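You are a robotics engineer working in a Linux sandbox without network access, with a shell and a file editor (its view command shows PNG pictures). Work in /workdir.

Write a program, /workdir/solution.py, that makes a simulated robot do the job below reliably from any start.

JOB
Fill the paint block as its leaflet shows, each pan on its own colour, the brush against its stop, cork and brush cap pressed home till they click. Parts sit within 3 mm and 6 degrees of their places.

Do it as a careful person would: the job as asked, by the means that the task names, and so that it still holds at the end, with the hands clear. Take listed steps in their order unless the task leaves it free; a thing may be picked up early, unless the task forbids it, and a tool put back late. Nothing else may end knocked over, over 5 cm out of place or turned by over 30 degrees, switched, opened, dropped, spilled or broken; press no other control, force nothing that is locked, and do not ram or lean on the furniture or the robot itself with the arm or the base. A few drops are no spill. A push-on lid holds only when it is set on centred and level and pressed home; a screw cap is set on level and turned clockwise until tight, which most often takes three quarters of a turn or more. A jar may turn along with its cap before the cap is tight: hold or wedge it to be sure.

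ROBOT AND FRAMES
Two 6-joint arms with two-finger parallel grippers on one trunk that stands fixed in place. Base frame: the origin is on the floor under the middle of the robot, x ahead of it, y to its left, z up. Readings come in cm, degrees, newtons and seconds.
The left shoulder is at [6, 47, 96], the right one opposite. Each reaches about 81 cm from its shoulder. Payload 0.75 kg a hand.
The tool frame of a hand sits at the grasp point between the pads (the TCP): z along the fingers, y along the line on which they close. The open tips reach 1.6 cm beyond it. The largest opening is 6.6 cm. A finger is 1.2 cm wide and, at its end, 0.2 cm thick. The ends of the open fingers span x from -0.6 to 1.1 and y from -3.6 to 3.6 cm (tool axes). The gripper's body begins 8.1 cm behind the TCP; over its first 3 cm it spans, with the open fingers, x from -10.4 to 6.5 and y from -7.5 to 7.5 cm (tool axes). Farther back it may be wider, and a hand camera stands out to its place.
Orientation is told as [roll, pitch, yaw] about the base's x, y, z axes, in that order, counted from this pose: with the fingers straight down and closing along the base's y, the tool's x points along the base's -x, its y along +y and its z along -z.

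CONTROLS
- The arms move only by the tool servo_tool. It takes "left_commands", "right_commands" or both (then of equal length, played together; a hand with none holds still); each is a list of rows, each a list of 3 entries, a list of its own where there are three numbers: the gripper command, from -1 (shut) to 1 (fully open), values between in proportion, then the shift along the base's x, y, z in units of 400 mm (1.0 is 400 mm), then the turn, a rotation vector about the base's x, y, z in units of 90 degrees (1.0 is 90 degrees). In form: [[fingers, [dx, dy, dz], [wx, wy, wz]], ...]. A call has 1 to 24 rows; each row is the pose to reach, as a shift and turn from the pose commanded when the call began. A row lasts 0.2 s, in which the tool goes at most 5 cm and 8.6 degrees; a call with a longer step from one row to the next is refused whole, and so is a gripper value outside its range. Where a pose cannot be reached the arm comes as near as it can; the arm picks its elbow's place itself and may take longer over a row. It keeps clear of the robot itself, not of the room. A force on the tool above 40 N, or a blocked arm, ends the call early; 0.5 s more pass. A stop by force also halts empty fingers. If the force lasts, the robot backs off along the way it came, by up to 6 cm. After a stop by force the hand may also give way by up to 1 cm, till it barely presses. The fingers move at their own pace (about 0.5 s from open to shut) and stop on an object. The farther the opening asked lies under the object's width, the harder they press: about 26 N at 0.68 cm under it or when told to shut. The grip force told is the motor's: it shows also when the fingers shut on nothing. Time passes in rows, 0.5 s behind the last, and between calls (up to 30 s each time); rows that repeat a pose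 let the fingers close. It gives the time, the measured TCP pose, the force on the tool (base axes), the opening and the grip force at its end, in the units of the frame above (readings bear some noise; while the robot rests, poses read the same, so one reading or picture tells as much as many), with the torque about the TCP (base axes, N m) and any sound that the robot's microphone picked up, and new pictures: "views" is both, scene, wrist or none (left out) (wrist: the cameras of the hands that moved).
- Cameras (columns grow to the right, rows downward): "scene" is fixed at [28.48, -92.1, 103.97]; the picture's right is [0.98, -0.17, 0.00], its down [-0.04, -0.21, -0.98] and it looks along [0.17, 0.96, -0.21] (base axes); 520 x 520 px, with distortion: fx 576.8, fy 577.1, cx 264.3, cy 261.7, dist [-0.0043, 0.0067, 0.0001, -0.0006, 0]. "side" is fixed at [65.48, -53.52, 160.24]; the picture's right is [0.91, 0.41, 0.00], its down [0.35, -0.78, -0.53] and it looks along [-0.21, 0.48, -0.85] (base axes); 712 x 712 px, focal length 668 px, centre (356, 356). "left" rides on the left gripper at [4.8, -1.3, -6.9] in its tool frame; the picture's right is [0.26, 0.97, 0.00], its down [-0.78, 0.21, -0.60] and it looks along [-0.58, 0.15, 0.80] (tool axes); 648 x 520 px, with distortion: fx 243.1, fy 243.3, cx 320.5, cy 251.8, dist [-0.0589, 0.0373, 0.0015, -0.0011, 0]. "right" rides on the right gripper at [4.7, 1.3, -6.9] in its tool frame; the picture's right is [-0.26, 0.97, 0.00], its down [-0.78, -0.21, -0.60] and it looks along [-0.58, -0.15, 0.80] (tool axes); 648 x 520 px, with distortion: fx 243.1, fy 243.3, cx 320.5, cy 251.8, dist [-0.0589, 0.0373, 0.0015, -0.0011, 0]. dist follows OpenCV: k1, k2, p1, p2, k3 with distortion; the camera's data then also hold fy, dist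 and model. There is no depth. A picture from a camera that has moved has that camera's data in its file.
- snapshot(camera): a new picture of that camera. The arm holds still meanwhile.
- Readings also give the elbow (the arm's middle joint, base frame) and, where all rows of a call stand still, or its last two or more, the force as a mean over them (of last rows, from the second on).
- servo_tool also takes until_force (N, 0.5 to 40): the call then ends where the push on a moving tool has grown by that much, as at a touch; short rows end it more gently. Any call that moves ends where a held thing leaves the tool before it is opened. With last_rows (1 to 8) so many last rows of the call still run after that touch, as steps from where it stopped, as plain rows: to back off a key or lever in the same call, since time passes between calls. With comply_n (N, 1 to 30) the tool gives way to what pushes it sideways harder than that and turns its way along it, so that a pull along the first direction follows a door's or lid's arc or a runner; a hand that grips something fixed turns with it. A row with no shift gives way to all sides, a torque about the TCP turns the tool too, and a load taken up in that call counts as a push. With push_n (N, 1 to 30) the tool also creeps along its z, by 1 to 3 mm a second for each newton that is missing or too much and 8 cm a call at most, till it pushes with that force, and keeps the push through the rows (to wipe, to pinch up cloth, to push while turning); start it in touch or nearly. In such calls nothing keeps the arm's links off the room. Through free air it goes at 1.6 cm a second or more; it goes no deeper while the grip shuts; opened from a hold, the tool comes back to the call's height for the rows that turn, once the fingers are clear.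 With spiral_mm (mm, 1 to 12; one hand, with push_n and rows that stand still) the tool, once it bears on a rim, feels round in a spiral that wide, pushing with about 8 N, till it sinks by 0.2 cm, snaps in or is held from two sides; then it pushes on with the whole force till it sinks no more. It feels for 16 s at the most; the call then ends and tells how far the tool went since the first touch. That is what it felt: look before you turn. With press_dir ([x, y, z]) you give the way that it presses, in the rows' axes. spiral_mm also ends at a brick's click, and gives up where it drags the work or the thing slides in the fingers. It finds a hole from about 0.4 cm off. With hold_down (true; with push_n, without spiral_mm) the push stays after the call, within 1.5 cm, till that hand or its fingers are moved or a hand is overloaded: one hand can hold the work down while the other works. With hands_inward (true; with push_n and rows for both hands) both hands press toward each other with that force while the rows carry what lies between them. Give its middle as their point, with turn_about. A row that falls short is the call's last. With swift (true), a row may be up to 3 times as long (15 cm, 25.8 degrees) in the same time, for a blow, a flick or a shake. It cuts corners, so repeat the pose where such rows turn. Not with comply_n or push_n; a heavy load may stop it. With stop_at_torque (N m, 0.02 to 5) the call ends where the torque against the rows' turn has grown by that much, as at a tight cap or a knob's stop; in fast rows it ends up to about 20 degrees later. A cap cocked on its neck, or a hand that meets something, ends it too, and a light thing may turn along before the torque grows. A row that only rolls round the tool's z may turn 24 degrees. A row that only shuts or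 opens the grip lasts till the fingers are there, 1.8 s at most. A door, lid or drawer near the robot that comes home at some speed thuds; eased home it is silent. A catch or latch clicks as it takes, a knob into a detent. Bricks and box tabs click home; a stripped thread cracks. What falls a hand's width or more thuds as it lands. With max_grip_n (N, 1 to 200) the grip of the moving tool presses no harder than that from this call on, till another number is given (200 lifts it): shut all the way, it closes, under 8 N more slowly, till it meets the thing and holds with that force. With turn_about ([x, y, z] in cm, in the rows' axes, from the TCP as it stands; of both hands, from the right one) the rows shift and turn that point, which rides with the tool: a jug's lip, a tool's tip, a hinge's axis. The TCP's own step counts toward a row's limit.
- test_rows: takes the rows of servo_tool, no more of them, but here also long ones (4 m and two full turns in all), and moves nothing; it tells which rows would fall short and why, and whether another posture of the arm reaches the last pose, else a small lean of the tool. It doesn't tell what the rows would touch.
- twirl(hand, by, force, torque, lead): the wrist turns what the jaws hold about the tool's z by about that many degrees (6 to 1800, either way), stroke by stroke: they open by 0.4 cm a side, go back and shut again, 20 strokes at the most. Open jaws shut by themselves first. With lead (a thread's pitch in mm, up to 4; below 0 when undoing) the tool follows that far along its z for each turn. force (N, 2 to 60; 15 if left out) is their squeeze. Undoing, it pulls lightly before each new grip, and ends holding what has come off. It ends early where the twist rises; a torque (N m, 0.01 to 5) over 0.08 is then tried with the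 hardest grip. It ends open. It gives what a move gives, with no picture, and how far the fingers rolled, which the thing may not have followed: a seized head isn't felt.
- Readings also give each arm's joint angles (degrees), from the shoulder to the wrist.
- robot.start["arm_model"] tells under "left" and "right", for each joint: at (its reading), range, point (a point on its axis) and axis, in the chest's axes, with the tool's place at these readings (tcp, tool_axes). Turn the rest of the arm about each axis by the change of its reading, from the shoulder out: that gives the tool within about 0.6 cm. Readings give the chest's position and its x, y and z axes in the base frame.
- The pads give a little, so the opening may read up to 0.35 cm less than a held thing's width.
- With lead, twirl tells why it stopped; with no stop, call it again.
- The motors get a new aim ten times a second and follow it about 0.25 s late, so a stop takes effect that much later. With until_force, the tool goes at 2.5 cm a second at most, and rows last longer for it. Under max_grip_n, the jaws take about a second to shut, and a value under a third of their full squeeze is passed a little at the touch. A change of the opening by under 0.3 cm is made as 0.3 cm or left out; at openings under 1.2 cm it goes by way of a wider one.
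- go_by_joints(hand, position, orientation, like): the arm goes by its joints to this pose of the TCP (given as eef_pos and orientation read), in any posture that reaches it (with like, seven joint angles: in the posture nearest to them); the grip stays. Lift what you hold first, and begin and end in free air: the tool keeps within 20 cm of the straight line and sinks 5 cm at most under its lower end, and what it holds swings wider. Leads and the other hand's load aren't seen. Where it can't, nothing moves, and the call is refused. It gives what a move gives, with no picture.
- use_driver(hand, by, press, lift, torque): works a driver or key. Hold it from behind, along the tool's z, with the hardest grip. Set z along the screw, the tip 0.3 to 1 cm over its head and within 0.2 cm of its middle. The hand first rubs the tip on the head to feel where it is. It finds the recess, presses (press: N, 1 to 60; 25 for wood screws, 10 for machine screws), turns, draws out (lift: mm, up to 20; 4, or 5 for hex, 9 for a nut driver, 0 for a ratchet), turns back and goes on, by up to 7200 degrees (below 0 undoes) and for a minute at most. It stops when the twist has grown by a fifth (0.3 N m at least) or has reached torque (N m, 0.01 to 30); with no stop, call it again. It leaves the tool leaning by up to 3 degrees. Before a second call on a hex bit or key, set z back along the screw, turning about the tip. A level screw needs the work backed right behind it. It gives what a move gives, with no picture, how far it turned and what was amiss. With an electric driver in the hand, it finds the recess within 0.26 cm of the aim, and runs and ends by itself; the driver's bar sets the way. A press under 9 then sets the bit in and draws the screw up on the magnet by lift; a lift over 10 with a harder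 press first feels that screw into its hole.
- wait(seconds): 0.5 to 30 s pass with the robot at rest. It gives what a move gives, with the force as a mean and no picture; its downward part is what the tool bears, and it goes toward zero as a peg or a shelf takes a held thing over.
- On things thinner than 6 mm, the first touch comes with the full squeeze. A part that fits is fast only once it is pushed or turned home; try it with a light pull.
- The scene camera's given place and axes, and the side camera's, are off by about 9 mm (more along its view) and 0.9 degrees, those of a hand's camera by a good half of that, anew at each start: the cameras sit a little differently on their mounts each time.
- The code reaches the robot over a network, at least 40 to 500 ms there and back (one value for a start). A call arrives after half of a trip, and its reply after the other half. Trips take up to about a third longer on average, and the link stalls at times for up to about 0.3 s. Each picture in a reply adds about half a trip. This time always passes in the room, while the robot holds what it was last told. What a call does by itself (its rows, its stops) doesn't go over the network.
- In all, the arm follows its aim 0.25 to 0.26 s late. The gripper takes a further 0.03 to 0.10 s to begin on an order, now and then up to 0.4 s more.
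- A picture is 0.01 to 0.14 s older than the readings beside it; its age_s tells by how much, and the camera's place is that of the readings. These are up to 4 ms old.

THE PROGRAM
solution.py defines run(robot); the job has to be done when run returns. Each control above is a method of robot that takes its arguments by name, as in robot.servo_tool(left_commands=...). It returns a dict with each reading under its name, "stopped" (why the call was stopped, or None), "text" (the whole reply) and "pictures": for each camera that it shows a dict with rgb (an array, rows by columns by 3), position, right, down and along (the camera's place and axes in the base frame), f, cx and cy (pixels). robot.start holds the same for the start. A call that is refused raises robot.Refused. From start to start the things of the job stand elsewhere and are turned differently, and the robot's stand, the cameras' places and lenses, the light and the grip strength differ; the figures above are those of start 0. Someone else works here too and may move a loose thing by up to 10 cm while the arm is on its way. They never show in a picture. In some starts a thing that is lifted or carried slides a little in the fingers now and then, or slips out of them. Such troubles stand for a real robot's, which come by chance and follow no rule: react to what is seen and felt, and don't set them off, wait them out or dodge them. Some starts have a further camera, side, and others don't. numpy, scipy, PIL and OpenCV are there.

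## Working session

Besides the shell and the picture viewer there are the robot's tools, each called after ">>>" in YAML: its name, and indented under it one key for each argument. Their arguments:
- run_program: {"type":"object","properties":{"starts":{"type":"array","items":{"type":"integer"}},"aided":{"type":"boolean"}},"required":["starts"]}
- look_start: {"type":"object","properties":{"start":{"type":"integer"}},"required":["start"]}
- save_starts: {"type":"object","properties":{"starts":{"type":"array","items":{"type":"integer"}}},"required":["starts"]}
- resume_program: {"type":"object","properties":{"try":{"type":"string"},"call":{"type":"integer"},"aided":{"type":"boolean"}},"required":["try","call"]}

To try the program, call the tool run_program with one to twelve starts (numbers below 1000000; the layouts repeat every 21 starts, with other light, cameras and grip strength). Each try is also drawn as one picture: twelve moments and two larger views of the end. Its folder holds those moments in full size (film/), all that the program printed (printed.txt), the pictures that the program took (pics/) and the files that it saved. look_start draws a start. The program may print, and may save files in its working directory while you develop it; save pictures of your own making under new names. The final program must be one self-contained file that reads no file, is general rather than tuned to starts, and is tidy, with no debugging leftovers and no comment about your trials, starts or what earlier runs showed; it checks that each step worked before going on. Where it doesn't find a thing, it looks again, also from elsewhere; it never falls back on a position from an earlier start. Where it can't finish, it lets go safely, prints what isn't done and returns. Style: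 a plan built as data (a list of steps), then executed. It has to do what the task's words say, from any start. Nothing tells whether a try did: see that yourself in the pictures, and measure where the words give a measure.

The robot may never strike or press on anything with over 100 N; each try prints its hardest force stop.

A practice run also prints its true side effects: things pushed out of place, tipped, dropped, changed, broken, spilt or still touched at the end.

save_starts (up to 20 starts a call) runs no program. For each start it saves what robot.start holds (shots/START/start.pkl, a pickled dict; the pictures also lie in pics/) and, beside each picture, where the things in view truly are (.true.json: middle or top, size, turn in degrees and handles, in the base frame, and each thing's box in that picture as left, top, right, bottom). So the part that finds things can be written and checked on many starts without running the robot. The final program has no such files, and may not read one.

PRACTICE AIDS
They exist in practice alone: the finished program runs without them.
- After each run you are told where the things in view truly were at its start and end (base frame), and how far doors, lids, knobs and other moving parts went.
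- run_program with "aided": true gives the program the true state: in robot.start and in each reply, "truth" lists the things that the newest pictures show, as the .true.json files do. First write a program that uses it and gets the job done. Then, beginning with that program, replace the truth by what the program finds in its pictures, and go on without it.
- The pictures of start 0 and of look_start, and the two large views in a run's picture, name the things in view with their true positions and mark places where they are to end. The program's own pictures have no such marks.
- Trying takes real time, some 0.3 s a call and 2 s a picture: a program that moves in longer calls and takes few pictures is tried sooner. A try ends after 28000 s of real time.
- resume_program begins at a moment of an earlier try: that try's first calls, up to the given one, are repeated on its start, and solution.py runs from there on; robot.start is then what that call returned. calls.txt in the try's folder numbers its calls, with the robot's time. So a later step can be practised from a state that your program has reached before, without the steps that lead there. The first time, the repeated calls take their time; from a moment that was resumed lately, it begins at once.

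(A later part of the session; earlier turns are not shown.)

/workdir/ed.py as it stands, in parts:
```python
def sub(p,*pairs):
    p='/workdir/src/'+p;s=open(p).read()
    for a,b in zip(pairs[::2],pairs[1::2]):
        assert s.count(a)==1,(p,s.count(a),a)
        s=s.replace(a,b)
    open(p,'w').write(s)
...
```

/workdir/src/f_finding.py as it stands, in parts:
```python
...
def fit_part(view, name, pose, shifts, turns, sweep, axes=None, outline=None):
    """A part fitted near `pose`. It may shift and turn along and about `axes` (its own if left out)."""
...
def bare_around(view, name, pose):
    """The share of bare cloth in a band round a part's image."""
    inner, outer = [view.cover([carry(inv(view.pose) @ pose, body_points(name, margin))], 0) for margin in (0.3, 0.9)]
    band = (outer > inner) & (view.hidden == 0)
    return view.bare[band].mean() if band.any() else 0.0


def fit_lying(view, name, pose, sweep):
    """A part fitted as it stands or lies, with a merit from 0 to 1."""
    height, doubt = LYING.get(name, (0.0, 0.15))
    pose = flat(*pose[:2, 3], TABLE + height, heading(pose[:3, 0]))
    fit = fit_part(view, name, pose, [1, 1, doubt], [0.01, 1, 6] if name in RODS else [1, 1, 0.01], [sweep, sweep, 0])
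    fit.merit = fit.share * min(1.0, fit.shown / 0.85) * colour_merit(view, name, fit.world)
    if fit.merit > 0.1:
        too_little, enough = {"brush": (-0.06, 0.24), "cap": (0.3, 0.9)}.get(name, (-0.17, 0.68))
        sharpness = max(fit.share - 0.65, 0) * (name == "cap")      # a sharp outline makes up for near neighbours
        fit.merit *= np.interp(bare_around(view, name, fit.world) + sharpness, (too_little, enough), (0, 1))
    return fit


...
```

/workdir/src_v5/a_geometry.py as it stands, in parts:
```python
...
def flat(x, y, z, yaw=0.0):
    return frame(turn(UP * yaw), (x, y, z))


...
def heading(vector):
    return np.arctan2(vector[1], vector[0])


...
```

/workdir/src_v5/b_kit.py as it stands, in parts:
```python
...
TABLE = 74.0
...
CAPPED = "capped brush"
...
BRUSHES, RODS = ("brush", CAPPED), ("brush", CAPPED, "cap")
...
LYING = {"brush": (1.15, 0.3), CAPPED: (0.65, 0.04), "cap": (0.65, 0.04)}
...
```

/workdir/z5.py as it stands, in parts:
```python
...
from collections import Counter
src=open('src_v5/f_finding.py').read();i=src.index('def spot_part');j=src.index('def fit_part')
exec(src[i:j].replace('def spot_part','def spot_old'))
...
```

```bash
cd /workdir && cat src/h_scene.py src/fb_fallen.py
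```

```text
# ---------------------------------------------------------------- keeping track of the table

BLOCK_BODY = box_corners((*-BLOCK_HALF, -BLOCK_HEIGHT), (*BLOCK_HALF, 0))
BLOCK_TOP = np.array(list(product(np.arange(-8.5, 9), np.arange(-6.5, 7), [0])))

# Where each hand looks over the table from (x, y, lean in degrees), and where it waits.
LOOKOUTS = {"left": [(39, 28, 10), (50, 28, 30), (49, 6, 30), (39, 6, 10)],
            "right": [(39, -36, 10), (50, -36, 30), (49, -10, 30), (39, -10, 10)]}
PARKING = {"left": (30, 36, 92), "right": (30, -36, 92)}
DROOP = {"pot": 2.2, "cap": 1.5}                        # room under the parts that can hang far out of the fingers
PERCHES = {"cap": (0.65, 1.5, 2.25, 3.1), "brush": (2.25, 3.1), CAPPED: (2.25, 3.1)}   # likely heights on the block


class Scene:
    """What is known of the table, and the arms' ways of looking at it and moving over it."""

    def __init__(self, robot):
        self.arms = self.left, self.right = [Arm(robot, side) for side in LOOKOUTS]
        self.survey = self.bench = None
        self.station = None                             # the place that the block has been drawn to
        self.mouth_known = False                        # whether the cap's pose has its ends the right way round
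        self.loose = {}                                 # poses of the parts that lie about
        self.lost = {}                                  # last poses of the parts that are not where they were
        self.seated = set()                             # names of the parts that are home
        self.stuck = set()                              # names of the parts that could not be set aside

    @property
    def block(self):
        return self.survey.block

    def home(self, name):
        return self.block @ HOMES[name]

    def bodies(self, names=SIZES):
        poses = dict({name: self.home(name) for name in self.seated}, **self.loose)
        return [carry(pose, body_points(name)) for name, pose in poses.items() if name in names]

    def relief(self, *without):
        """The heights of all things over the table, leaving out the named ones."""
        if self.bench is None:
            return np.full(MAP.shape[:2], 2 * CLUTTER, np.float32)
        bodies, clutter = self.bodies(set(SIZES) - set(without)), self.bench.clutter
        if "block" not in without:
            bodies += [carry(self.block, body) for body in [BLOCK_BODY] + FITTINGS]
        hemmed_in = set(without) & set(self.loose) & (self.stuck | {"brush"})
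        if hemmed_in:
            clutter = clutter & (grown(relief_of(self.bodies(hemmed_in)), 4.0) == 0)
        return np.maximum(np.maximum(self.bench.leaflet, clutter * np.float32(CLUTTER)), relief_of(bodies))

    def on_block(self, point, margin=0.0):
        return (abs(carry(inv(self.block), point)[:2]) < BLOCK_HALF + margin).all()

    def by_block(self, name, point, margin=0.0):
        """Whether a part at this point lies on the block or, if it is the cap, near enough to lean on it."""
        return self.on_block(point, margin + 2.6 * (name == "cap"))

    # ------------------------------------------------------------ moving

    def park(self, arm):
        if not arm.parked:
            point = np.array(PARKING[arm.side], float)
            self.travel(arm, tool_at(point, arm.bearing(point), 0.15), alone=False)
            arm.parked = True

    def travel(self, arm, goal, alone=True, look=False):
        """Up, across and down to a pose, as low as the things on the way allow. The other arm leaves first."""
        if alone:
            self.park(self.right if arm is self.left else self.left)
        relief, start = grown(self.relief(), 0.8), arm.pose
        if norm(gap(start, goal)[:2]) > 5:
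            relief = np.maximum(relief, CLUTTER)
        points = hand_points(arm.reading("grip_width") if arm.part else max(arm.width, arm.reading("grip_width")))
        if arm.part:
            body, down = carry(arm.held, body_points(arm.part)), -goal[2, :3] * DROOP.get(arm.part, 0)
            points = np.vstack([points, body, body + down])
        final = arm.chain.posture(goal)
        for level in np.arange(min(start[2, 3], goal[2, 3]), TABLE + 26, 0.75):
            ends = [arm.within_reach(shifted(pose, UP * (level - pose[2, 3]))) if level > pose[2, 3] else pose
                    for pose in (start, goal)]
            first, last = arm.joints_for(ends[0], arm.joints), arm.joints_for(ends[1], final)
            first = arm.joints if ends[0] is start else first
            if first is None or last is None:
                continue
            across = np.linspace(first, last, 2 + int(abs(last - first).max() / np.radians(1.2)))
            if headroom(relief, np.array([arm.pose_at(joints) for joints in across]), points).min() > 0.7:
                up = [] if ends[0] is start else arm.line(ends[0], 1.2) + [first]
                down = [] if ends[1] is goal else [last] + arm.line(goal, 1.2, last)
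                steps = np.ceil((abs(last - first) / np.radians([3.5, 4, 6, 7, 7, 7])).max())
                ease = np.linspace(0, 1, int(steps) + 3)[1:, None]
                across = list(first + (last - first) * (ease + 3 * ease ** 2 - 2 * ease ** 3) / 2)
                return arm.follow(up + across + down, rest=2 if look else 1, look=look)
        raise Trouble(f"the {arm.side} arm has no free way there")

    def view_from(self, arm, point, distance, lean=15, swerve=0):
        """Goes to where the hand's camera sees a point from about this far and this side, and takes a picture."""
        ways = list(product(range(0, 55, 5), range(-45, 46, 15), distance + np.arange(0, 17, 4)))
        tools = np.array([tool_at(point, arm.bearing(point) + np.radians(side), np.radians(pitch))
                          @ frame(origin=(-1, 0, -back)) for pitch, side, back in ways])
        costs = abs(np.array(ways) - (lean, swerve, distance)) @ (1, 0.5, 10)
        best = cheapest(arm, tools, costs, grown(self.relief(), 1.0) + 1, OPEN)[1]
        if best is None:
            raise Trouble(f"the {arm.side} hand can't get a look there")
        self.travel(arm, tools[best], look=True)
        return hand_view(arm)

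    def nearest_arm(self, point):
        return min(self.arms, key=lambda arm: norm(point - arm.chain.shoulder))

    # ------------------------------------------------------------ looking

    def overview(self, arm, shift=(0, 0, 0)):
        """Pictures of the arm's half of the table."""
        views = []
        arm.width = arm.width if arm.part else OPEN
        for x, y, lean in LOOKOUTS[arm.side]:
            tools = (tool_at(np.add((x, y, TABLE + 14.5), shift), 0, pitch) for pitch in np.radians(range(lean, 60, 2)))
            self.travel(arm, next(tool for tool in tools if arm.spare(tool) > 0), look=True)
            if arm.mount is arm.drawn_mount:
                mount, share = find_mount(arm, View(arm.reply["pictures"][arm.side]))
                arm.mount = mount if share > 0.7 else arm.mount
            views.append(hand_view(arm))
        arm.cloth = commonest_colour(views)
        return views

    def look_over(self):
        """Finds the block, learns the arms' errors from it, finds the parts and maps the table."""
        if self.loose or self.lost or self.seated:
            return
        for arm in self.arms:
            arm.errors = np.zeros_like(arm.errors)
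        views = self.overview(self.left) + self.overview(self.right)
        found = search_block(views)
        if found is None:
            views += self.overview(self.right, (-4, 8, 2)) + self.overview(self.left, (-4, -8, 2))
            found = search_block(views)
        if found is None:
            raise Trouble("the block is not in sight")
        self.survey = Survey(self.arms, place_of(found[0].pose @ found[1].pose))
        self.survey.update(*found)
        for view in views:
            if view is not found[0]:
                self.learn_from(view)
        self.map_table(views)
        for arm in (self.right, self.left):
            for distance, lean, swerve in ((15, 10, 0), (11, 30, 30), (10, 10, -30), (12, 30, -15)):
                views.append(self.view_from(arm, self.block[:3, 3], distance, lean, swerve))
                if not self.learn_from(views[-1]):
                    raise Trouble("the block has moved")
        self.map_table(views)
        self.loose = find_parts(views, PARTS, lambda name, point: not self.on_block(point))
        self.lost = {name: None for name in PARTS if name not in self.loose}
        self.map_table(views)

    def look_again(self):
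        """Finds the parts on the table and maps it anew."""
        if self.loose and not any(arm.part for arm in self.arms):
            views = self.overview(self.left) + self.overview(self.right)
            for name in [name for name, pose in self.loose.items() if not self.on_block(pose[:3, 3])]:
                self.lose(name)
            self.recognise(views)
            self.map_table(views)

    def learn_from(self, view):
        """Corrects the arm's errors by the block in a picture. Tells whether the block shows there."""
        settle(view)
        fit = fit_block(view, self.block, slack=2.0)
        if fit.share < 0.85:
            place = np.r_[spot_block(view)[:2], self.survey.place[2]]
            if norm(place - self.survey.place) < 8:
                fit = fit_block(view, block_at(place), slack=2.0)
        if fit.share > 0.85 and fit.sought > 160 and not self.survey.update(view, fit):
            raise Trouble("the block has moved")
        return fit.loose_share > 0.8

    def map_table(self, views):
        for view in views:
            settle(view)
            read_colours(view)
        self.bench = Bench(views, [carry(self.block, BLOCK_BODY)] + self.bodies(set(PARTS) - {"brush"}))

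    def hiding(self, view):
        """A mask of the parts that may hide some of the block."""
        arm, bodies = view.arm, self.bodies({"pot", "cork", *RODS} & self.seated)
        bodies += [carry(pose, body_points(name, 0.4)) for name, pose in self.loose.items()
                   if self.on_block(pose[:3, 3])]
        if arm.part:
            bodies.append(carry(view.tool @ arm.held, body_points(arm.part, 0.3)))
        return view.cover([carry(inv(view.pose), body) for body in bodies])

    def track_block(self, view, slack=1.0):
        """Follows the block in a picture. Gives its pose as seen from there, or None if it doesn't show."""
        fit = fit_block(view, self.block, self.seated, self.hiding(view), slack)
        if fit.sought < 45 * slack ** 2 or fit.loose_share < 0.7 or tilt(view.pose @ fit.pose) > 0.12:
            return None
        if not (self.survey.update(view, fit, 0.3 * slack ** 2) or self.survey.update(view, fit, 3.0)):
            return None
        expected, spread = inv(view.pose) @ self.block, np.diag([0.25] * 3 + [0.012] * 3) ** 2
        return view.pose @ nudged(expected, spread @ inv(spread + 4 * fit.covariance) @ gap(expected, fit.pose))

    def find_block(self, arm):
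        """Looks for the block around where it was, then all over the table."""
        def pictures():
            for distance, swerve in ((15, 0), (19, 30), (19, -30)):
                yield [self.view_from(arm, self.block[:3, 3], distance, 20, swerve)]
            for each in self.arms:
                yield self.overview(each)

        for views in pictures():
            if self.track_block(views[0], slack=2.0) is not None:
                return
            found = search_block(views, self.seated)
            if found:
                self.survey.place = place_of(found[0].pose @ found[1].pose)
                self.survey.loosen(3.0)
                if self.survey.update(*found):
                    return
        raise Trouble("the block is not in sight")

    def look(self, arm):
        """Takes in the picture of the arm's last reply: where the block is, and whether any part has gone."""
        view = hand_view(arm)
        view.block = self.track_block(view)
        read_colours(view)
        pixels = view.pixels(carry(self.block, BLOCK_TOP))
        if view.block is None and sample(view.bare, pixels)[view.clear(pixels)].sum() > 12:
            raise Trouble("the block has moved")
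        for name, pose in list(self.loose.items()):
            if shows(view, name, pose) and not self.on_block(pose[:3, 3], 3.0):
                image = view.cover([carry(inv(view.pose) @ pose, body_points(name, 0.3))], 0) > view.hidden
                if view.bare[image].mean() > 0.9:
                    self.lose(name)
        return view

    def lose(self, name):
        self.lost[name] = self.loose.pop(name)

    def unseat(self, name):
        self.seated.remove(name)
        self.loose[name] = self.home(name)

    def taken(self, name, point):
        """Whether what lies at this point must be something else than a lost part."""
        last, others = self.lost[name], [*self.loose.values(), *map(self.home, self.seated)]
        foreign = last is not None and norm(point[:2] - last[:2, 3]) > 13 and self.bench.clutter[cells(point)]
        occupied = any(norm(point[:2] - pose[:2, 3]) < 2 for pose in others)
        return foreign or occupied or self.bench.leaflet[cells(point)] > 2

    def fit_on_block(self, view, name, pose):
        """A part fitted as it lies on the block. The cap may lean on its edge or lie in the dish."""
        if name != "cap":
            return fit_seated(view, name, pose)
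        floor = relief_of([carry(self.block, BLOCK_BODY)] + self.bodies(set(SIZES) - set(RODS)))
        floor[norm(MAP - self.home("dish")[:3, 3], axis=-1) < 2.1] = DISH_FLOOR
        return fit_perched(view, pose, floor)

    def find_on_block(self, views, name):
        """The pose of a lost part that has come to lie on the block or against it, or None."""
        def near(pose):
            return pose is not None and self.by_block(name, pose[:3, 3], 1.0)

        def apart(pose, other):
            x, y, z = carry(inv(self.home(other)), pose[:3, 3])
            return norm((max(x - 2.8, 0) if other in BRUSHES else x, y, z)) > 0.9

        def agreement(fit):
            others = [self.fit_on_block(view, name, fit.world) for view in views if shows(view, name, fit.world)]
            return np.mean([fit.merit] + [other.merit - norm(gap(fit.world, other.world)[:3]) for other in others])

        fits = []
        for view in views:
            poses = [pose for height in PERCHES.get(name, (1.1, 2.2)) for pose in spot_part(view, name, TABLE + height)]
            fits += [self.fit_on_block(view, name, pose) for pose in [self.lost[name]] + poses if near(pose)]
        fits = [fit for fit in fits if min(fit.shown, fit.loose_share) > 0.8 and fit.merit > 0.45
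                and near(fit.world) and all(apart(fit.world, other) for other in self.seated)]
        return max(fits, key=agreement).world if fits else None

    def recognise(self, views):
        """Looks for the lost parts in these pictures."""
        def vacant(name, point):
            return not (self.by_block(name, point) or self.taken(name, point))

        for view in views:
            read_colours(view)
        found = find_parts(views, list(self.lost), vacant)
        for name in list(self.lost):
            pose = found[name] if name in found else self.find_on_block(views, name)
            doubtful = name == "cap" or name in found and name not in BRUSHES
            if pose is None or doubtful and fallen(views, name, self.floor_under(pose[:3, 3])) is not None:
                continue
            self.loose[name] = pose
            self.mouth_known &= name != "cap"
            del self.lost[name]

    def floor_under(self, point):
        return np.r_[point[:2], TABLE + BLOCK_HEIGHT * self.on_block(point)]

    def find_fallen(self, views, name):
        """The pose of a lost part that has fallen over or on end, as two closer pictures show it; else None."""
        points = [self.floor_under(pose[:3, 3]) for view in views for colour in outer_colours(name)
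                  for pose in spot_part(view, name, TABLE + 2.1 * (name == "cap"), colour)]
        fits = [fit_resting(views, name, point) for k, point in enumerate(points)
                if all(norm(point - other) > 1.5 for other in points[:k])]
        fits = [(merit, middle(name, pose)) for merit, pose in fits if merit > 0.5]
        points = [point for _, point in sorted(fits, key=lambda fit: -fit[0]) if not self.taken(name, point)]
        if not points:
            return None
        arm, close = self.nearest_arm(points[0]), []
        arm.width = OPEN
        for swerve in (-45, 45):
            self.view_from(arm, points[0], 8, 25, swerve)
            close.append(self.look(arm))
        self.recognise(close)
        return fallen(close, name, self.floor_under(points[0])) if name in self.lost else None

    def search(self):
        """Looks for lost parts around where they were, then all over the table.

        Gives the name and the pose of one that has fallen over, or None when all are found.
        """
        def pictures():
            for pose in [pose for pose in self.lost.values() if pose is not None]:
                arm = self.nearest_arm(pose[:3, 3])
                arm.width = OPEN
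                yield [self.view_from(arm, pose[:3, 3] + along(arm.bearing(pose[:3, 3])) * ahead, 15, lean)
                       for ahead, lean in ((2, 25), (-4, 5))]
            for shift in ((0, 0, 0), (-5, 7, -3)):
                for arm in sorted(self.arms, key=lambda arm: arm.parked):
                    yield self.overview(arm, shift)

        for views in pictures() if self.lost else ():
            self.recognise(views)
            for name in [name for name in self.lost if name not in BRUSHES]:
                pose = self.find_fallen(views, name) if name in self.lost else None
                if pose is not None:
                    return name, pose
            if not self.lost:
                return None
        if self.lost:
            raise Trouble(f"not in sight: {', '.join(self.lost)}")
# ---------------------------------------------------------------- finding parts that have fallen

def resting(name, point, yaw, tipped):
    """A round part's pose with its middle over a point of the floor that it touches, its top tipped toward `yaw`."""
    radius, height = SIZES[name]
    rise = radius * abs(np.sin(tipped)) + height / 2 * abs(np.cos(tipped))
    return flat(*(point + rise * UP), yaw) @ frame(turn(LEFT * tipped)) @ frame(origin=-UP * height / 2)


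def skin(name):
    """Points all over a round part, their normals, and which of them have its second colour."""
    radius, height = SIZES[name]
    half = [(0.3, 0, -90), (0.7, 0, -90), (1, 0, 0), (1, 0.18, 0), (1, 0.37, 0)]
    plug = 0.82 if name == "cork" else 1.0
    profile = [(plug * r, z, slope) for r, z, slope in half] + [(r, 1 - z, -slope) for r, z, slope in half]
    r, z, slope = np.repeat(profile, 18, axis=0).T[..., None]
    out, slope = np.tile(ring(18), (len(profile), 1)), np.radians(slope)
    second = (z < 0.5) | (r + z == 2) if name in PAINT else slope > 0
    return r * radius * out + z * height * UP, np.cos(slope) * out + np.sin(slope) * UP, second[:, 0]


def outer_colours(name):
    """The colours that a fallen part shows. A cap that stands on end mirrors the cloth, which makes it olive."""
    return [name] + ["white"] * (name in PAINT) + ["brush"] * (name == "cap")


def likeness(view, name):
    """How much each pixel looks like each of a part's colours. The shiny pot is told by tint; its inside is dark."""
    if name == "pot":
        teal = np.clip((hue(view.smooth) - hue(view.cloth)) @ (-0.6, 1.0) / 0.06 - 0.7, 0, 1)
        dark = np.clip((0.62 - view.smooth.sum(-1) / view.cloth.sum()) / 0.25, 0, 1)
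        return np.dstack([teal * (1 - dark), teal * dark])
    return np.dstack([np.exp(-colour_gap(view.smooth, colour, view.cloth, 0.55) ** 2 / 4) * (1 - view.bare)
                      for colour in outer_colours(name)])


def shape_merits(view, like, name, poses):
    """For each pose of a round part, how well its colours show on it and within its outline, but not around it."""
    def mean(values, pixels, weights=1.0):
        return np.average(values, 1, weights * (view.clear(pixels) + 0.1))

    (points, normals, second), poses, rays = skin(name), inv(view.pose) @ poses, ring(32)[:, :2]
    points, normals = [each @ poses[:, :3, :3].transpose(0, 2, 1) for each in (points, normals)]
    points += poses[:, None, :3, 3]
    pixels = view.project(points)
    centre = pixels.mean(1, keepdims=True)
    support = ((pixels - centre) @ rays.T).max(1, keepdims=True)
    reach = (support / np.maximum(rays @ rays.T, 1e-3)).min(-1, keepdims=True) * rays
    within, around = [mean(np.atleast_3d(sample(like, loop)).sum(-1).clip(0, 1), loop)
                      for loop in (centre + 0.87 * reach, centre + 1.15 * reach)]
    shown, frontal = np.atleast_3d(sample(like, pixels)), np.maximum(-(normals * unit(points)).sum(-1), 0)
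    return (mean(np.where(second, shown[..., -1], shown[..., 0]), pixels, frontal ** 2) + within) / 2 - around


def fit_on_end(views, point):
    """The merit of the cap as it stands on end near this point of a floor, and the pose of its foot."""
    def fit(view, pose, sweep):
        return fit_part(view, "cap", pose, [1, 1, 0.04], [0.01] * 3, [sweep, sweep, 0], np.eye(3))

    start = frame(turn(LEFT * np.pi / 2), point + UP * SIZES["cap"][1] / 2)
    views = [view for view in views if shows(view, "cap", start)]
    if not views:
        return 0.0, flat(*point)
    tries = [[fit(view, seed, 0.6) for view in views] for seed in [fit(view, start, 2.4).world for view in views]]
    share, x, y = max(tuple(np.mean([(each.share, *each.world[:2, 3]) for each in fits], axis=0)) for fits in tries)
    return share - 0.15, flat(x, y, point[2])


def fit_resting(views, name, point):
    """The merit and the pose of a round part that stands, lies or is upside down near this point of a floor."""
    if name == "cap":
        return fit_on_end(views, point)
    ways = [(0, 0), (0, np.pi)] + [(yaw, np.pi / 2) for yaw in np.radians(range(0, 360, 10))]
    poses = np.array([resting(name, point, *way) for way in ways])
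    likes = [(view, likeness(view, name)) for view in views if shows(view, name, poses[0])]
    if not likes:
        return 0.0, poses[0]
    for step in (1.3, 0.7, 0.4, 0.2, 0.1):
        tried = np.array([swept(pose, np.eye(3)[:, :2], [step] * 2, [step] * 2) for pose in poses])
        merits = np.mean([shape_merits(*each, name, tried.reshape(-1, 4, 4)) for each in likes], axis=0)
        merits = merits.reshape(len(poses), -1) + 0.06 * (poses[:, 2, 2:3] > 0.9)
        poses = tried[range(len(poses)), merits.argmax(1)]
    return merits.max(), poses[merits.max(1).argmax()]


def fallen(views, name, point):
    """The pose of a round part that clearly lies tipped over near this point, or of the cap on end; else None."""
    merit, pose = fit_resting(views, name, point)
    return pose if merit > 0.58 and (name == "cap" or tilt(pose) > 1) else None


def cap_at_rest(pose, floor):
    """The pose in which a cap with this middle and heading rests on a relief."""
    yaw, spots, pitches = heading(pose[:3, 0]), np.linspace(-1.7, 1.7, 19), np.radians(range(-45, 46, 3))
    under = floor[cells(pose[:3, 3] + np.outer(np.cos(pitches), spots)[..., None] * along(yaw))]
    heights = (under + np.outer(np.sin(pitches), spots)).max(1) + 0.1 * abs(pitches)
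    level = flat(*pose[:2, 3], TABLE + SIZES["cap"][0] + heights.min(), yaw)
    return level @ frame(turn(LEFT * pitches[heights.argmin()]))


def fit_perched(view, pose, floor):
    """The cap fitted as it rests on a relief, with a merit from 0 to 1."""
    for sweep in (0.6, 0.2):
        fit = fit_part(view, "cap", cap_at_rest(pose, floor), [1, 1, 0.1], [0.01, 3, 6], [sweep, sweep, 0])
        pose = fit.world
    fit.merit = fit.share * colour_merit(view, "cap", pose) - 0.3 * abs(gap(pose, cap_at_rest(pose, floor))[2])
    return fit
```

```bash
cd /workdir && cat src/i_hands.py; cat x_skew.py
```

```text
# ---------------------------------------------------------------- picking up and putting down

GRIP_HEIGHTS = dict({name: 0.95 for name in PAINT}, dish=1.0, pot=1.1, cork=1.35)   # of the tips over a part's foot
# Where along a rod it is held, the hand's bearing, and its best lean in degrees.
ROD_GRIPS = {"brush": (-0.6, np.pi, 15), CAPPED: (-0.6, np.pi, 15), "cap": (1.45, 0.0, 0)}
STEEPEST = 33                                           # the tool's greatest lean at a well, degrees
LANDINGS = {0: 0, 12: 4, 25: 12, 90: 70}                # the cost of letting go of a fallen part at each tilt
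WAISTS = {"cork": 1.5, "cap": 2.8}                      # how far from its foot a fallen part is held, if not halfway
TIPPING_ROOM = 2.3                                      # the reach that it takes to tip a part into its well
WIDE, NARROW = 1.6, 1.0                                 # the fingers' play round a part that lies free, or hemmed in
ACROSS = tool_at((0, 0, 0), 0, 0)                       # a hold across a part


def span(name, hold=ACROSS):
    """How far a part keeps the fingers apart in a hold: by its diameter or, if held by its ends, by its length."""
    radius, length = SIZES[name]
    return length if name in RODS and abs(hold[0, 1]) > 0.7 else 2 * radius


def spans(arm, name, hold=ACROSS):
    """Whether the shut fingers stand as far apart as they do on this part."""
    return abs(arm.reading("grip_width") + 0.13 - span(name, hold)) < 0.35


def open_for(name, hold=ACROSS, play=WIDE):
    return min(span(name, hold) + play, OPEN)


def holds_for(name, steepest):
    """Ways to hold a part, the best first: a cost and the tool's pose in the part's frame."""
    if name in RODS:
        x, bearing, best = ROD_GRIPS[name]
        return [(abs(lean - best), tool_at((x, 0, -0.38), bearing, np.radians(lean)))
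                for lean in sorted(range(-15, steepest, 5), key=lambda lean: abs(lean - best))]
    # At the end of the arm's reach, the fingertips may stay short of the part's middle.
    return [(lean + 50 * short, tool_at((-short * SIZES[name][0], 0, GRIP_HEIGHTS[name]), 0, np.radians(lean)))
            for short in (0, 0.2, 0.42) for lean in range(45 if short else 9, steepest + 1, 3)]


def tight_holds(name):
    """Sets of holds for a rod that lies badly, each with the angle by which shutting turns the rod, and with costs.

    The fingers go across it anywhere, round the cap by its ends or, as a last resort, aslant over its middle.
    """
    places = np.arange(-1.5, 1.6, 0.25) if name == "cap" else np.arange(-5.5, 3.6, 0.5)
    sets = [(0, [(x, 0, -0.35) for x in places], (0, 180))]
    sets += [(0, list(product([0], (-0.4, 0, 0.4), (-0.25, 0.2))), (90, -90))] * (name == "cap")
    sets += [(skew, [(0, 0, -0.35)], (0, 180)) for skew in (-0.7, -0.35, 0.35, 0.7)]
    for skew, tips, bearings in sets:
        ways = list(product(tips, np.radians(bearings), np.radians(range(-30, 46, 15))))
        costs = [2 * np.hypot(x, y) + 20 * (z > 0) + 250 * abs(skew) for (x, y, z), _, _ in ways]
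        yield skew, np.array([tool_at(*way) for way in ways]), np.array(costs)


def middle(name, pose):
    return carry(pose, UP * (0 if name in RODS else SIZES[name][1] / 2))


def squared(name, pose, yaw):
    """The level pose with this yaw and the same middle."""
    return flat(*(middle(name, pose) - middle(name, np.eye(4))), yaw)


def slipped(name, held):
    """Poses in the tool's frame to which a held part may have slid or swung, each with how unlikely it is."""
    depth = 0 if name in RODS else SIZES[name][1] - carry(inv(held), TIP)[2]
    for swung in range(-60, 61, 10) if name in RODS else (-20, 0, 20):
        pivot = frame(turn(LEFT * np.radians(swung)), TIP) @ frame(origin=-TIP)
        for ahead in (-0.7, 0, 0.7):
            for down in np.arange(0, max(depth, 0) + 0.3, 0.6):
                slid = shifted(held, ahead * AHEAD - down * held[:3, 2])
                yield 0.002 * abs(swung) + 0.05 * abs(ahead) + 0.02 * down, pivot @ slid


def slant(tools):
    """A cost for each of the tool's poses that grows with its lean, and with one finger's standing lower."""
    leans = np.degrees(np.arccos(np.clip(-tools[:, 2, 2], -1, 1)))
    return np.where(leans < 54, leans ** 2 / 200 + 150 * tools[:, 2, 1] ** 2, np.inf)


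def way_to(arm, name, pose, hold, relief, reserve=0.0):
    """Of the poses that come to the same for a part, the one that suits the arm best with this hold, and its cost."""
    if name in RODS:
        angles = np.arange(-15, 16, 5)
        poses = [squared(name, pose, heading(pose[:3, 0])) @ frame(turn(AHEAD * a)) for a in np.radians(angles)]
    else:
        angles = np.arange(-90, 91, 10)
        poses = [squared(name, pose, arm.bearing(pose[:3, 3]) + a) for a in np.radians(angles)]
    costs = abs(angles) * (2.0 if name in RODS else 0.15)
    cost, best = cheapest(arm, np.array(poses) @ hold, costs, relief, open_for(name, hold), reserve)
    return cost, None if best is None else poses[best]


class Hands(Scene):
    """Takes parts up, carries them and sets them down."""

    def takers(self, name):
        return [self.right] if name in RODS else self.arms

    def berth(self, name):
        """A part's home, the relief that the hand has to clear there, and the reach that it needs to spare."""
        if name in RODS:
            return self.home(name), self.relief("block", *RODS), 0.0
        return self.home(name), self.relief(name, *["pot"] * (name == "cork")), TIPPING_ROOM

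    def grasps(self, arm, name, berth, steepest, reserve):
        """The best grasp that also serves at the berth: cost, arm, the part's pose and the hold on it."""
        relief, best = self.relief(name), (np.inf, arm, None, None)
        for cost, hold in holds_for(name, steepest):
            if cost < best[0]:
                there = way_to(arm, name, berth[0], hold, *berth[1:])[0]
                if there < np.inf:
                    here, pose = way_to(arm, name, self.loose[name], hold, relief, reserve)
                    best = min(best, (cost + there + here, arm, pose, hold), key=lambda grasp: grasp[0])
        return best

    def fetch(self, name):
        """Takes a part in a hold that can also put it home; one that lies badly for that is first set aside."""
        if any(arm.part for arm in self.arms):
            raise Trouble("a hand is not free")
        for _ in range(10):
            self.find_lost()
            if name == "cap" and self.by_block(name, self.loose[name][:3, 3]):
                self.free_rod(name)
                continue
            if name == "cap" and not self.mouth_known:
                self.find_mouth()
                continue
            berth = self.berth(name)
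            cost, arm, pose, hold = min((self.grasps(arm, name, berth, STEEPEST, 0.2) for arm in self.takers(name)),
                                        key=lambda grasp: grasp[0] + 3 * grasp[1].parked)
            if cost == np.inf:
                self.set_aside(name, self.block)
            elif self.pick(arm, name, pose, hold):
                return arm
        raise Trouble(f"the {name} can't be taken in a way that serves")

    def find_lost(self):
        """Finds the lost parts, and stands up those that have fallen over."""
        for _ in range(6):
            toppled = self.search()
            if toppled is None:
                return
            self.turn_up(*toppled)
        raise Trouble("a fallen part doesn't come upright")

    def turnings(self, arm, name, pose):
        """Ways to take a fallen part across its middle and set it down better: cost, arm, hold and both poses."""
        relief, opening = self.relief(), open_for(name)
        starts = np.array([pose @ flat(0, 0, 0, spin) for spin in np.radians(range(0, 360, 15))])
        spots = [np.r_[spot[:2, 3], TABLE] for _, spot in self.free_spots(arm, name, arm.chain.shoulder, self.block)]
        ways = list(product(spots, range(0, 360, 30), [90] if name == "cap" else LANDINGS, (1, -1)))
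        ends = np.array([resting(name, spot, arm.bearing(spot) + np.radians(side), sign * np.radians(tipped))
                         for spot, side, tipped, sign in ways])
        # If it has to lie on its side once more, its top had best point toward the arm.
        costs = np.array([LANDINGS[tipped] + 25 * (tipped == 90) * sign * np.cos(np.radians(side))
                          for _, side, tipped, sign in ways])
        for lean in np.radians(range(-180, 180, 5)) if ways else ():
            hold = tool_at(UP * WAISTS.get(name, SIZES[name][1] / 2), 0, lean) @ flat(0, 0, 0.3)
            here, start = cheapest(arm, starts @ hold, slant(starts @ hold), relief, opening)
            if here < np.inf:
                there, end = cheapest(arm, ends @ hold, costs + slant(ends @ hold), relief, opening, 0.5)
                if there < np.inf:
                    yield here + there, arm, hold, starts[start], ends[end]

    def turn_up(self, name, pose):
        """Lays the cap down, or brings a fallen part upright or as much nearer to that as one hold allows."""
        self.lost[name] = pose
        options = [option for arm in self.arms for option in self.turnings(arm, name, pose)]
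        if not options:
            self.bench.clutter &= norm(MAP - self.floor_under(middle(name, pose)), axis=-1) > 5
            raise Trouble(f"the fallen {name} is out of reach")
        _, arm, hold, start, end = min(options, key=lambda option: option[0])
        arm.width = open_for(name)
        self.travel(arm, shifted(start @ hold, UP * (SIZES[name][0] + 2.5)))
        arm.descend(start @ hold, SIZES[name][0])
        arm.grip(0)
        if not spans(arm, name):
            raise Trouble(f"the fallen {name} is not between the fingers")
        hold = inv(start) @ arm.pose
        arm.lift(6)
        self.travel(arm, shifted(end @ hold, UP * 6))
        arm.move(shifted(end @ hold, UP * 1.0), 0.8)
        arm.move(shifted(end @ hold, UP * -0.15), 0.3, free=False)
        self.lost[name] = end
        arm.grip(open_for(name))
        arm.lift(SIZES[name][1] + 1)

    def find_mouth(self):
        """Looks at an end of the cap from the front; the mouth is the dark one."""
        arm, pose = self.right, self.loose["cap"]
        ways = [(end, side, lean) for end in (0, 180) for side in (-30, -15, 0, 15, 30) for lean in (25, 35)]
        tools = np.array([tool_at(pose[:3, 3], heading(pose[:3, 0]) + np.radians(end + side), np.radians(lean))
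                          @ frame(origin=(1.0, 0, -4.5)) for end, side, lean in ways])
        best = cheapest(arm, tools, abs(np.array(ways) - (0, 0, 35)) @ (0, 1, 1), self.relief() + 1, OPEN)[1]
        if best is None:
            return self.set_aside("cap", self.block)
        arm.width = OPEN
        self.travel(arm, tools[best], look=True)
        view = self.look(arm)
        self.sight(view, "cap")
        now = self.loose.get("cap")
        if now is not None and norm(gap(pose, now)[:3]) < 1.5 and abs(now[:3, 0] @ pose[:3, 0]) > 0.95:
            if (view.pose[:3, 3] - now[:3, 3]) @ now[:3, 0] > 0:
                now = now @ flat(0, 0, 0, np.pi)
            self.loose["cap"] = now if shows_mouth(view, now) else now @ flat(0, 0, 0, np.pi)
            self.mouth_known = True

    def free_spots(self, arm, name, near, block, keep_out=np.False_):
        """Poses on the cloth, with costs, for a part on its way to a block that will stand at `block`, if any."""
        radius = SIZES[name][1] / 2 + 0.3 if name in RODS else SIZES[name][0]
        room = room_in(self.bench.cloth & (self.relief(name) == 0) & ~keep_out) - radius
        costs = (0.5 * arm.lean_for(MAP) + 12 * np.maximum(2.6 - room, 0) + 0.3 * norm(MAP - near, axis=-1)
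                 + np.where(room < 1.3, np.inf, 0))
        if block is not None:
            home = (block @ HOMES[name])[:3, 3]
            costs += np.min([np.maximum(each.lean_for(MAP) - 12, 0) + 3 * max(each.lean_for(home) - 18, 0)
                             for each in self.takers(name)], axis=0)
        for _ in range(6):
            if costs.min() < np.inf:
                point = MAP[np.unravel_index(costs.argmin(), costs.shape)] + UP * (0.65 if name in RODS else 0)
                yield costs.min(), flat(*point, arm.bearing(point) + (np.pi if name in BRUSHES else 0))
                costs[norm(MAP - point, axis=-1) < 4] = np.inf

    def set_aside(self, name, block, keep_out=np.False_):
        """Moves a part to a free spot that is easy to reach."""
        options, point = [], self.loose[name][:3, 3]
        for arm in self.arms:
            near = norm(point - arm.chain.shoulder) < SPAN - WRIST[2] + TIP[2]
            for cost, spot in self.free_spots(arm, name, point, block, keep_out) if near else ():
                grasp = self.grasps(arm, name, (spot, self.relief(name), 0.5), 54, -0.8)
                if grasp[0] < np.inf:
                    options.append((cost + grasp[0], *grasp[1:], spot))
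                    break
        if options:
            _, arm, pose, hold, spot = min(options, key=lambda option: option[0])
            if self.pick(arm, name, pose, hold):
                self.put_down(arm, [spot])
        elif name in RODS:
            self.free_rod(name)
        else:
            self.stuck.add(name)
            arm = self.nearest_arm(point)
            arm.width = OPEN
            self.view_from(arm, point, 4, 45)
            self.sight(self.look(arm), name)
            raise Trouble(f"the {name} seems to be out of reach")

    def free_rod(self, name):
        """Takes a rod wherever the fingers can get at it, and lays it in the open."""
        relief, options = self.relief(name), []
        if name in self.stuck:
            relief = -grown(-relief, CELL)
        for arm, (skew, holds, costs) in product(self.arms, tight_holds(name)):
            pose, play = self.loose[name] @ flat(0, 0, 0, skew), NARROW + 3.2 * abs(skew)
            tools, opening = pose @ holds, open_for(name, holds[0], play)
            cost, best = cheapest(arm, tools, costs + slant(tools), relief, opening, -0.8)
            if best is not None:
                options.append((cost + 25 * (arm not in self.takers(name)), arm, pose, holds[best], play))
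        if not options:
            self.stuck.add(name)
            raise Trouble(f"the fingers can't get at the {name}")
        _, arm, pose, hold, play = min(options, key=lambda option: option[0])
        if self.pick(arm, name, pose, hold, play):
            self.empty(arm)

    def sight(self, view, name):
        """Fits a loose part anew in a close picture; one that is not there counts as lost."""
        if name in self.loose:
            pose = self.loose[name]
            raised = self.by_block(name, pose[:3, 3])
            fit = self.fit_on_block(view, name, pose) if raised else fit_lying(view, name, pose, 1.2)
            self.loose[name] = fit.world
            enough = 0.5 if name == "cap" and not raised else 0.3   # the edges of other things can pass for a cap
            if fit.merit < enough and fit.share * fit.shown * colour_merit(view, name, fit.world) < 0.75:
                self.loose[name] = pose
                self.lose(name)
        if self.lost:
            self.recognise([view])

    def pick(self, arm, name, pose, hold, play=WIDE):
        """Takes a part that lies at about this pose. Tells False if a last look shows that it lies elsewhere."""
        height = 1.8 if name in RODS else SIZES[name][1]
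        arm.width = open_for(name, hold, play)
        self.travel(arm, shifted(pose @ hold, UP * (height + 1.5)), look=True)
        before = self.loose[name]
        self.sight(self.look(arm), name)
        if self.lost:
            return False
        now = self.loose[name]
        shift = middle(name, now) - middle(name, before)
        yaw = wrap(heading(now[:3, 0]) - heading(before[:3, 0])) if name in RODS else 0.0
        if norm(shift) > 1.2 or abs(yaw) > 0.2:
            return False
        pose = nudged(pose, np.r_[shift, 0, 0, yaw])
        arm.descend(pose @ hold, height - 0.6)
        self.clasp(arm, name, pose)
        return True

    def clasp(self, arm, name, pose):
        """Shuts the fingers on a part that lies between them."""
        arm.grip(0)
        if not spans(arm, name, inv(pose) @ arm.pose):
            raise Trouble(f"the {name} is not between the fingers")
        arm.part, arm.held = name, inv(arm.pose) @ pose
        arm.held[1, 3] = 0
        arm.hold = inv(arm.held)
        del self.loose[name]

    def release(self, arm, play):
        """Opens the fingers by so much."""
        name, arm.part = arm.part, None
        self.loose[name] = arm.pose @ arm.held
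        arm.grip(open_for(name, arm.hold, play))

    def feel(self, view):
        """Fits the held part anew, since it may slide or swing in the fingers. Tells whether it still sits well."""
        arm, name = view.arm, view.arm.part
        if not spans(arm, name, arm.hold):
            raise Trouble(f"the {name} has slipped")
        turns, axes = np.array([1.5, 8, 1.5]), view.tool[:3, :3]
        if name in RODS:
            turns, axes = np.array([0.01, 0.7 if name == "cap" else 2, 1.5]), None
        for slips, freedom in (([(0, arm.held)], turns), (slipped(name, arm.held), turns * (4, 2, 1))):
            fits = [(fit_part(view, name, view.tool @ held, [0.4, 0.06, 0.16], freedom, [0.4, 0, 0.4], axes), doubt)
                    for doubt, held in slips]
            fit, doubt = max(fits, key=lambda pair: pair[0].share - pair[1])
            if fit.share - doubt > (0.72 if name == "cap" else 0.5 if name in RODS else 0.58):
                arm.held = inv(view.tool) @ fit.world
                slip = gap(inv(arm.hold), arm.held)
                return norm(slip[:3]) < 0.9 and norm(slip[3:]) < np.radians(9)
        return False

    def let_go(self, arm):
        """Opens the fingers, lifts them and takes a picture of the part."""
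        name = arm.part
        if name in RODS:
            press({arm: np.zeros(3)})
        self.release(arm, 0.9 if name in BRUSHES else 1.3)
        arm.lift(3.5 if name in RODS else SIZES[name][1] + 1, look=True)

    def put_down(self, arm, spots):
        """Sets the held part down on the first of these spots that the hand can get to. A rod may hang aslant."""
        def hold():
            return arm.hold if name in RODS else inv(arm.held)

        name, relief = arm.part, self.relief()
        turns = [flat(0, 0, 0, yaw) for yaw in np.radians((0, 45, -45, 90, -90, 135, -135, 180))]
        poses = (way_to(arm, name, spot @ turned, hold(), relief, -0.4)[1] for spot in spots for turned in turns)
        pose = next((pose for pose in poses if pose is not None), None)
        if pose is None:
            raise Trouble(f"there is no room to put the {name} down")
        self.travel(arm, shifted(pose @ hold(), UP * (1.2 + DROOP.get(name, 0))), look=True)
        felt = self.feel(self.look(arm))
        lowest = carry(pose @ hold() @ arm.held, body_points(name))[:, 2].min()
        goal = arm.within_reach(shifted(pose @ hold(), UP * (TABLE - 0.1 - lowest)))
        arm.move(goal, 0.3, free=False)
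        if felt and gap(goal, arm.pose)[2] > 0.75:
            self.bench.cloth &= norm(MAP - pose[:3, 3], axis=-1) > 5
            raise Trouble(f"something lies where the {name} was to be put down")
        self.let_go(arm)
        self.sight(self.look(arm), name)

    def empty(self, arm):
        """Sets down what the hand holds on a free spot near it, one that is handy to the block if it can."""
        if arm.part:
            self.put_down(arm, (spot for block in (self.block, None)
                                for _, spot in self.free_spots(arm, arm.part, arm.pose[:3, 3], block)))

    def recover(self):
        """After a trouble: frees and lifts the hands, makes sure of the block, and sets down what is still held."""
        busy = [arm for arm in self.arms if not arm.parked]
        for arm in busy:
            if arm.part and not spans(arm, arm.part, arm.hold):
                self.lost[arm.part], arm.part = arm.pose @ arm.held, None
            if not arm.part and arm.width == 0 and arm.reading("grip_width") > 0.5:
                arm.grip(arm.reading("grip_width") + 1.3)
            arm.lift(2.5)
        if self.loose or self.lost or self.seated:
            arm = max(self.arms, key=lambda arm: (arm.part is not None, arm in busy, arm is self.right))
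            self.find_block(arm)
            self.empty(arm)
# stress test: the cap is let go over and beside the filled block
PLAN[:]=[p for p in PLAN if not p[0].startswith(('seat the','cork')) or p[0].split()[2] in('dish',)]
_done=set();_r=[]
def _truth(arm,name='brass brush cap'):
    t=arm.reply.get('truth') or []
    t=t if isinstance(t,list) else t.get('things',t)
    return [x for x in t if isinstance(x,dict) and x.get('name')==name] if isinstance(t,list) else t
_th=tight_holds;_force=[None]
def tight_holds(name):
    for skew,h,c in _th(name):yield skew,h,c-(1000 if _force[0] is not None and abs(abs(skew)-_force[0])<.01 else 0)
def _drop(job,k):
    if k in _done:return
    _done.add(k);job.find_lost();name='cap' if k<2 else 'brush'
    if k==2:job.set_aside('brush',job.block)
    _force[0]=(.35,.7)[k%2]
    try:job.free_rod(name)
    finally:_force[0]=None
    print('skew',k,name,name in job.loose)
_i=[p[0] for p in PLAN].index('lay the brush against its stop')
PLAN[_i:_i]=[(f'drop {k}',_drop,k) for k in range(4)]
DROP_SEED=1
def _tell(r,s,*a):
    arm=a[0].arm if hasattr(a[0],'arm') else a[0][-1].arm
    if _done and 'cap' in s.loose:
        P=s.loose['cap'];log('   CAP',P[:3,3],'yaw',round(np.degrees(heading(P[:3,0]))),'pitch',round(np.degrees(-np.arcsin(P[2,0]))),'in block',carry(inv(s.block),P[:3,3]),'TRUE',_truth(arm))
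    elif _done:log('   CAP lost TRUE',_truth(arm))
_wrap(Scene,'recognise',_tell);_wrap(Hands,'sight',_tell)
_wrap(Hands,'free_rod',lambda r,s,n:log('   free_rod',r))
_k0=_keep
def _keep(tag,view,**kw):
    if tag=='seated' and sys._getframe(3).f_code.co_name!='sight':return
    _k0(tag,view,truth=_truth(view.arm),block=attempt.job.block,**kw)
```

```bash
cd /workdir && cat ed.py && python - <<'E'
from ed import *
sub('f_finding.py','''    """A part fitted as it stands or lies, with a merit from 0 to 1."""
    height, doubt = LYING.get(name, (0.0, 0.15))
    pose = flat(*pose[:2, 3], TABLE + height, heading(pose[:3, 0]))
    fit = fit_part(view, name, pose, [1, 1, doubt], [0.01, 1, 6] if name in RODS else [1, 1, 0.01], [sweep, sweep, 0])
''','''    """A part fitted as it stands or lies, with a merit from 0 to 1."""
    def fit_at(height, doubt):
        level = flat(*pose[:2, 3], TABLE + height, heading(pose[:3, 0]))
        turns = [0.01, 1, 6] if name in RODS else [1, 1, 0.01]
        return fit_part(view, name, level, [1, 1, doubt], turns, [sweep, sweep, 0])

    fit = fit_at(*LYING.get(name, (0.0, 0.15)))
    if name == "brush" and bare_around(view, name, fit.world) > 0.78:     # no rest shows under it
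        fit = fit_at(*LYING[CAPPED])
''')
E
python build.py dev_log.py x_skew.py
```

```text
def sub(p,*pairs):
    p='/workdir/src/'+p;s=open(p).read()
    for a,b in zip(pairs[::2],pairs[1::2]):
        assert s.count(a)==1,(p,s.count(a),a)
        s=s.replace(a,b)
    open(p,'w').write(s)
def between(p,a,b,new):
    p='/workdir/src/'+p;s=open(p).read();i=s.index(a);j=s.index(b,i) if b else len(s)
    open(p,'w').write(s[:i]+new+s[j:])
```

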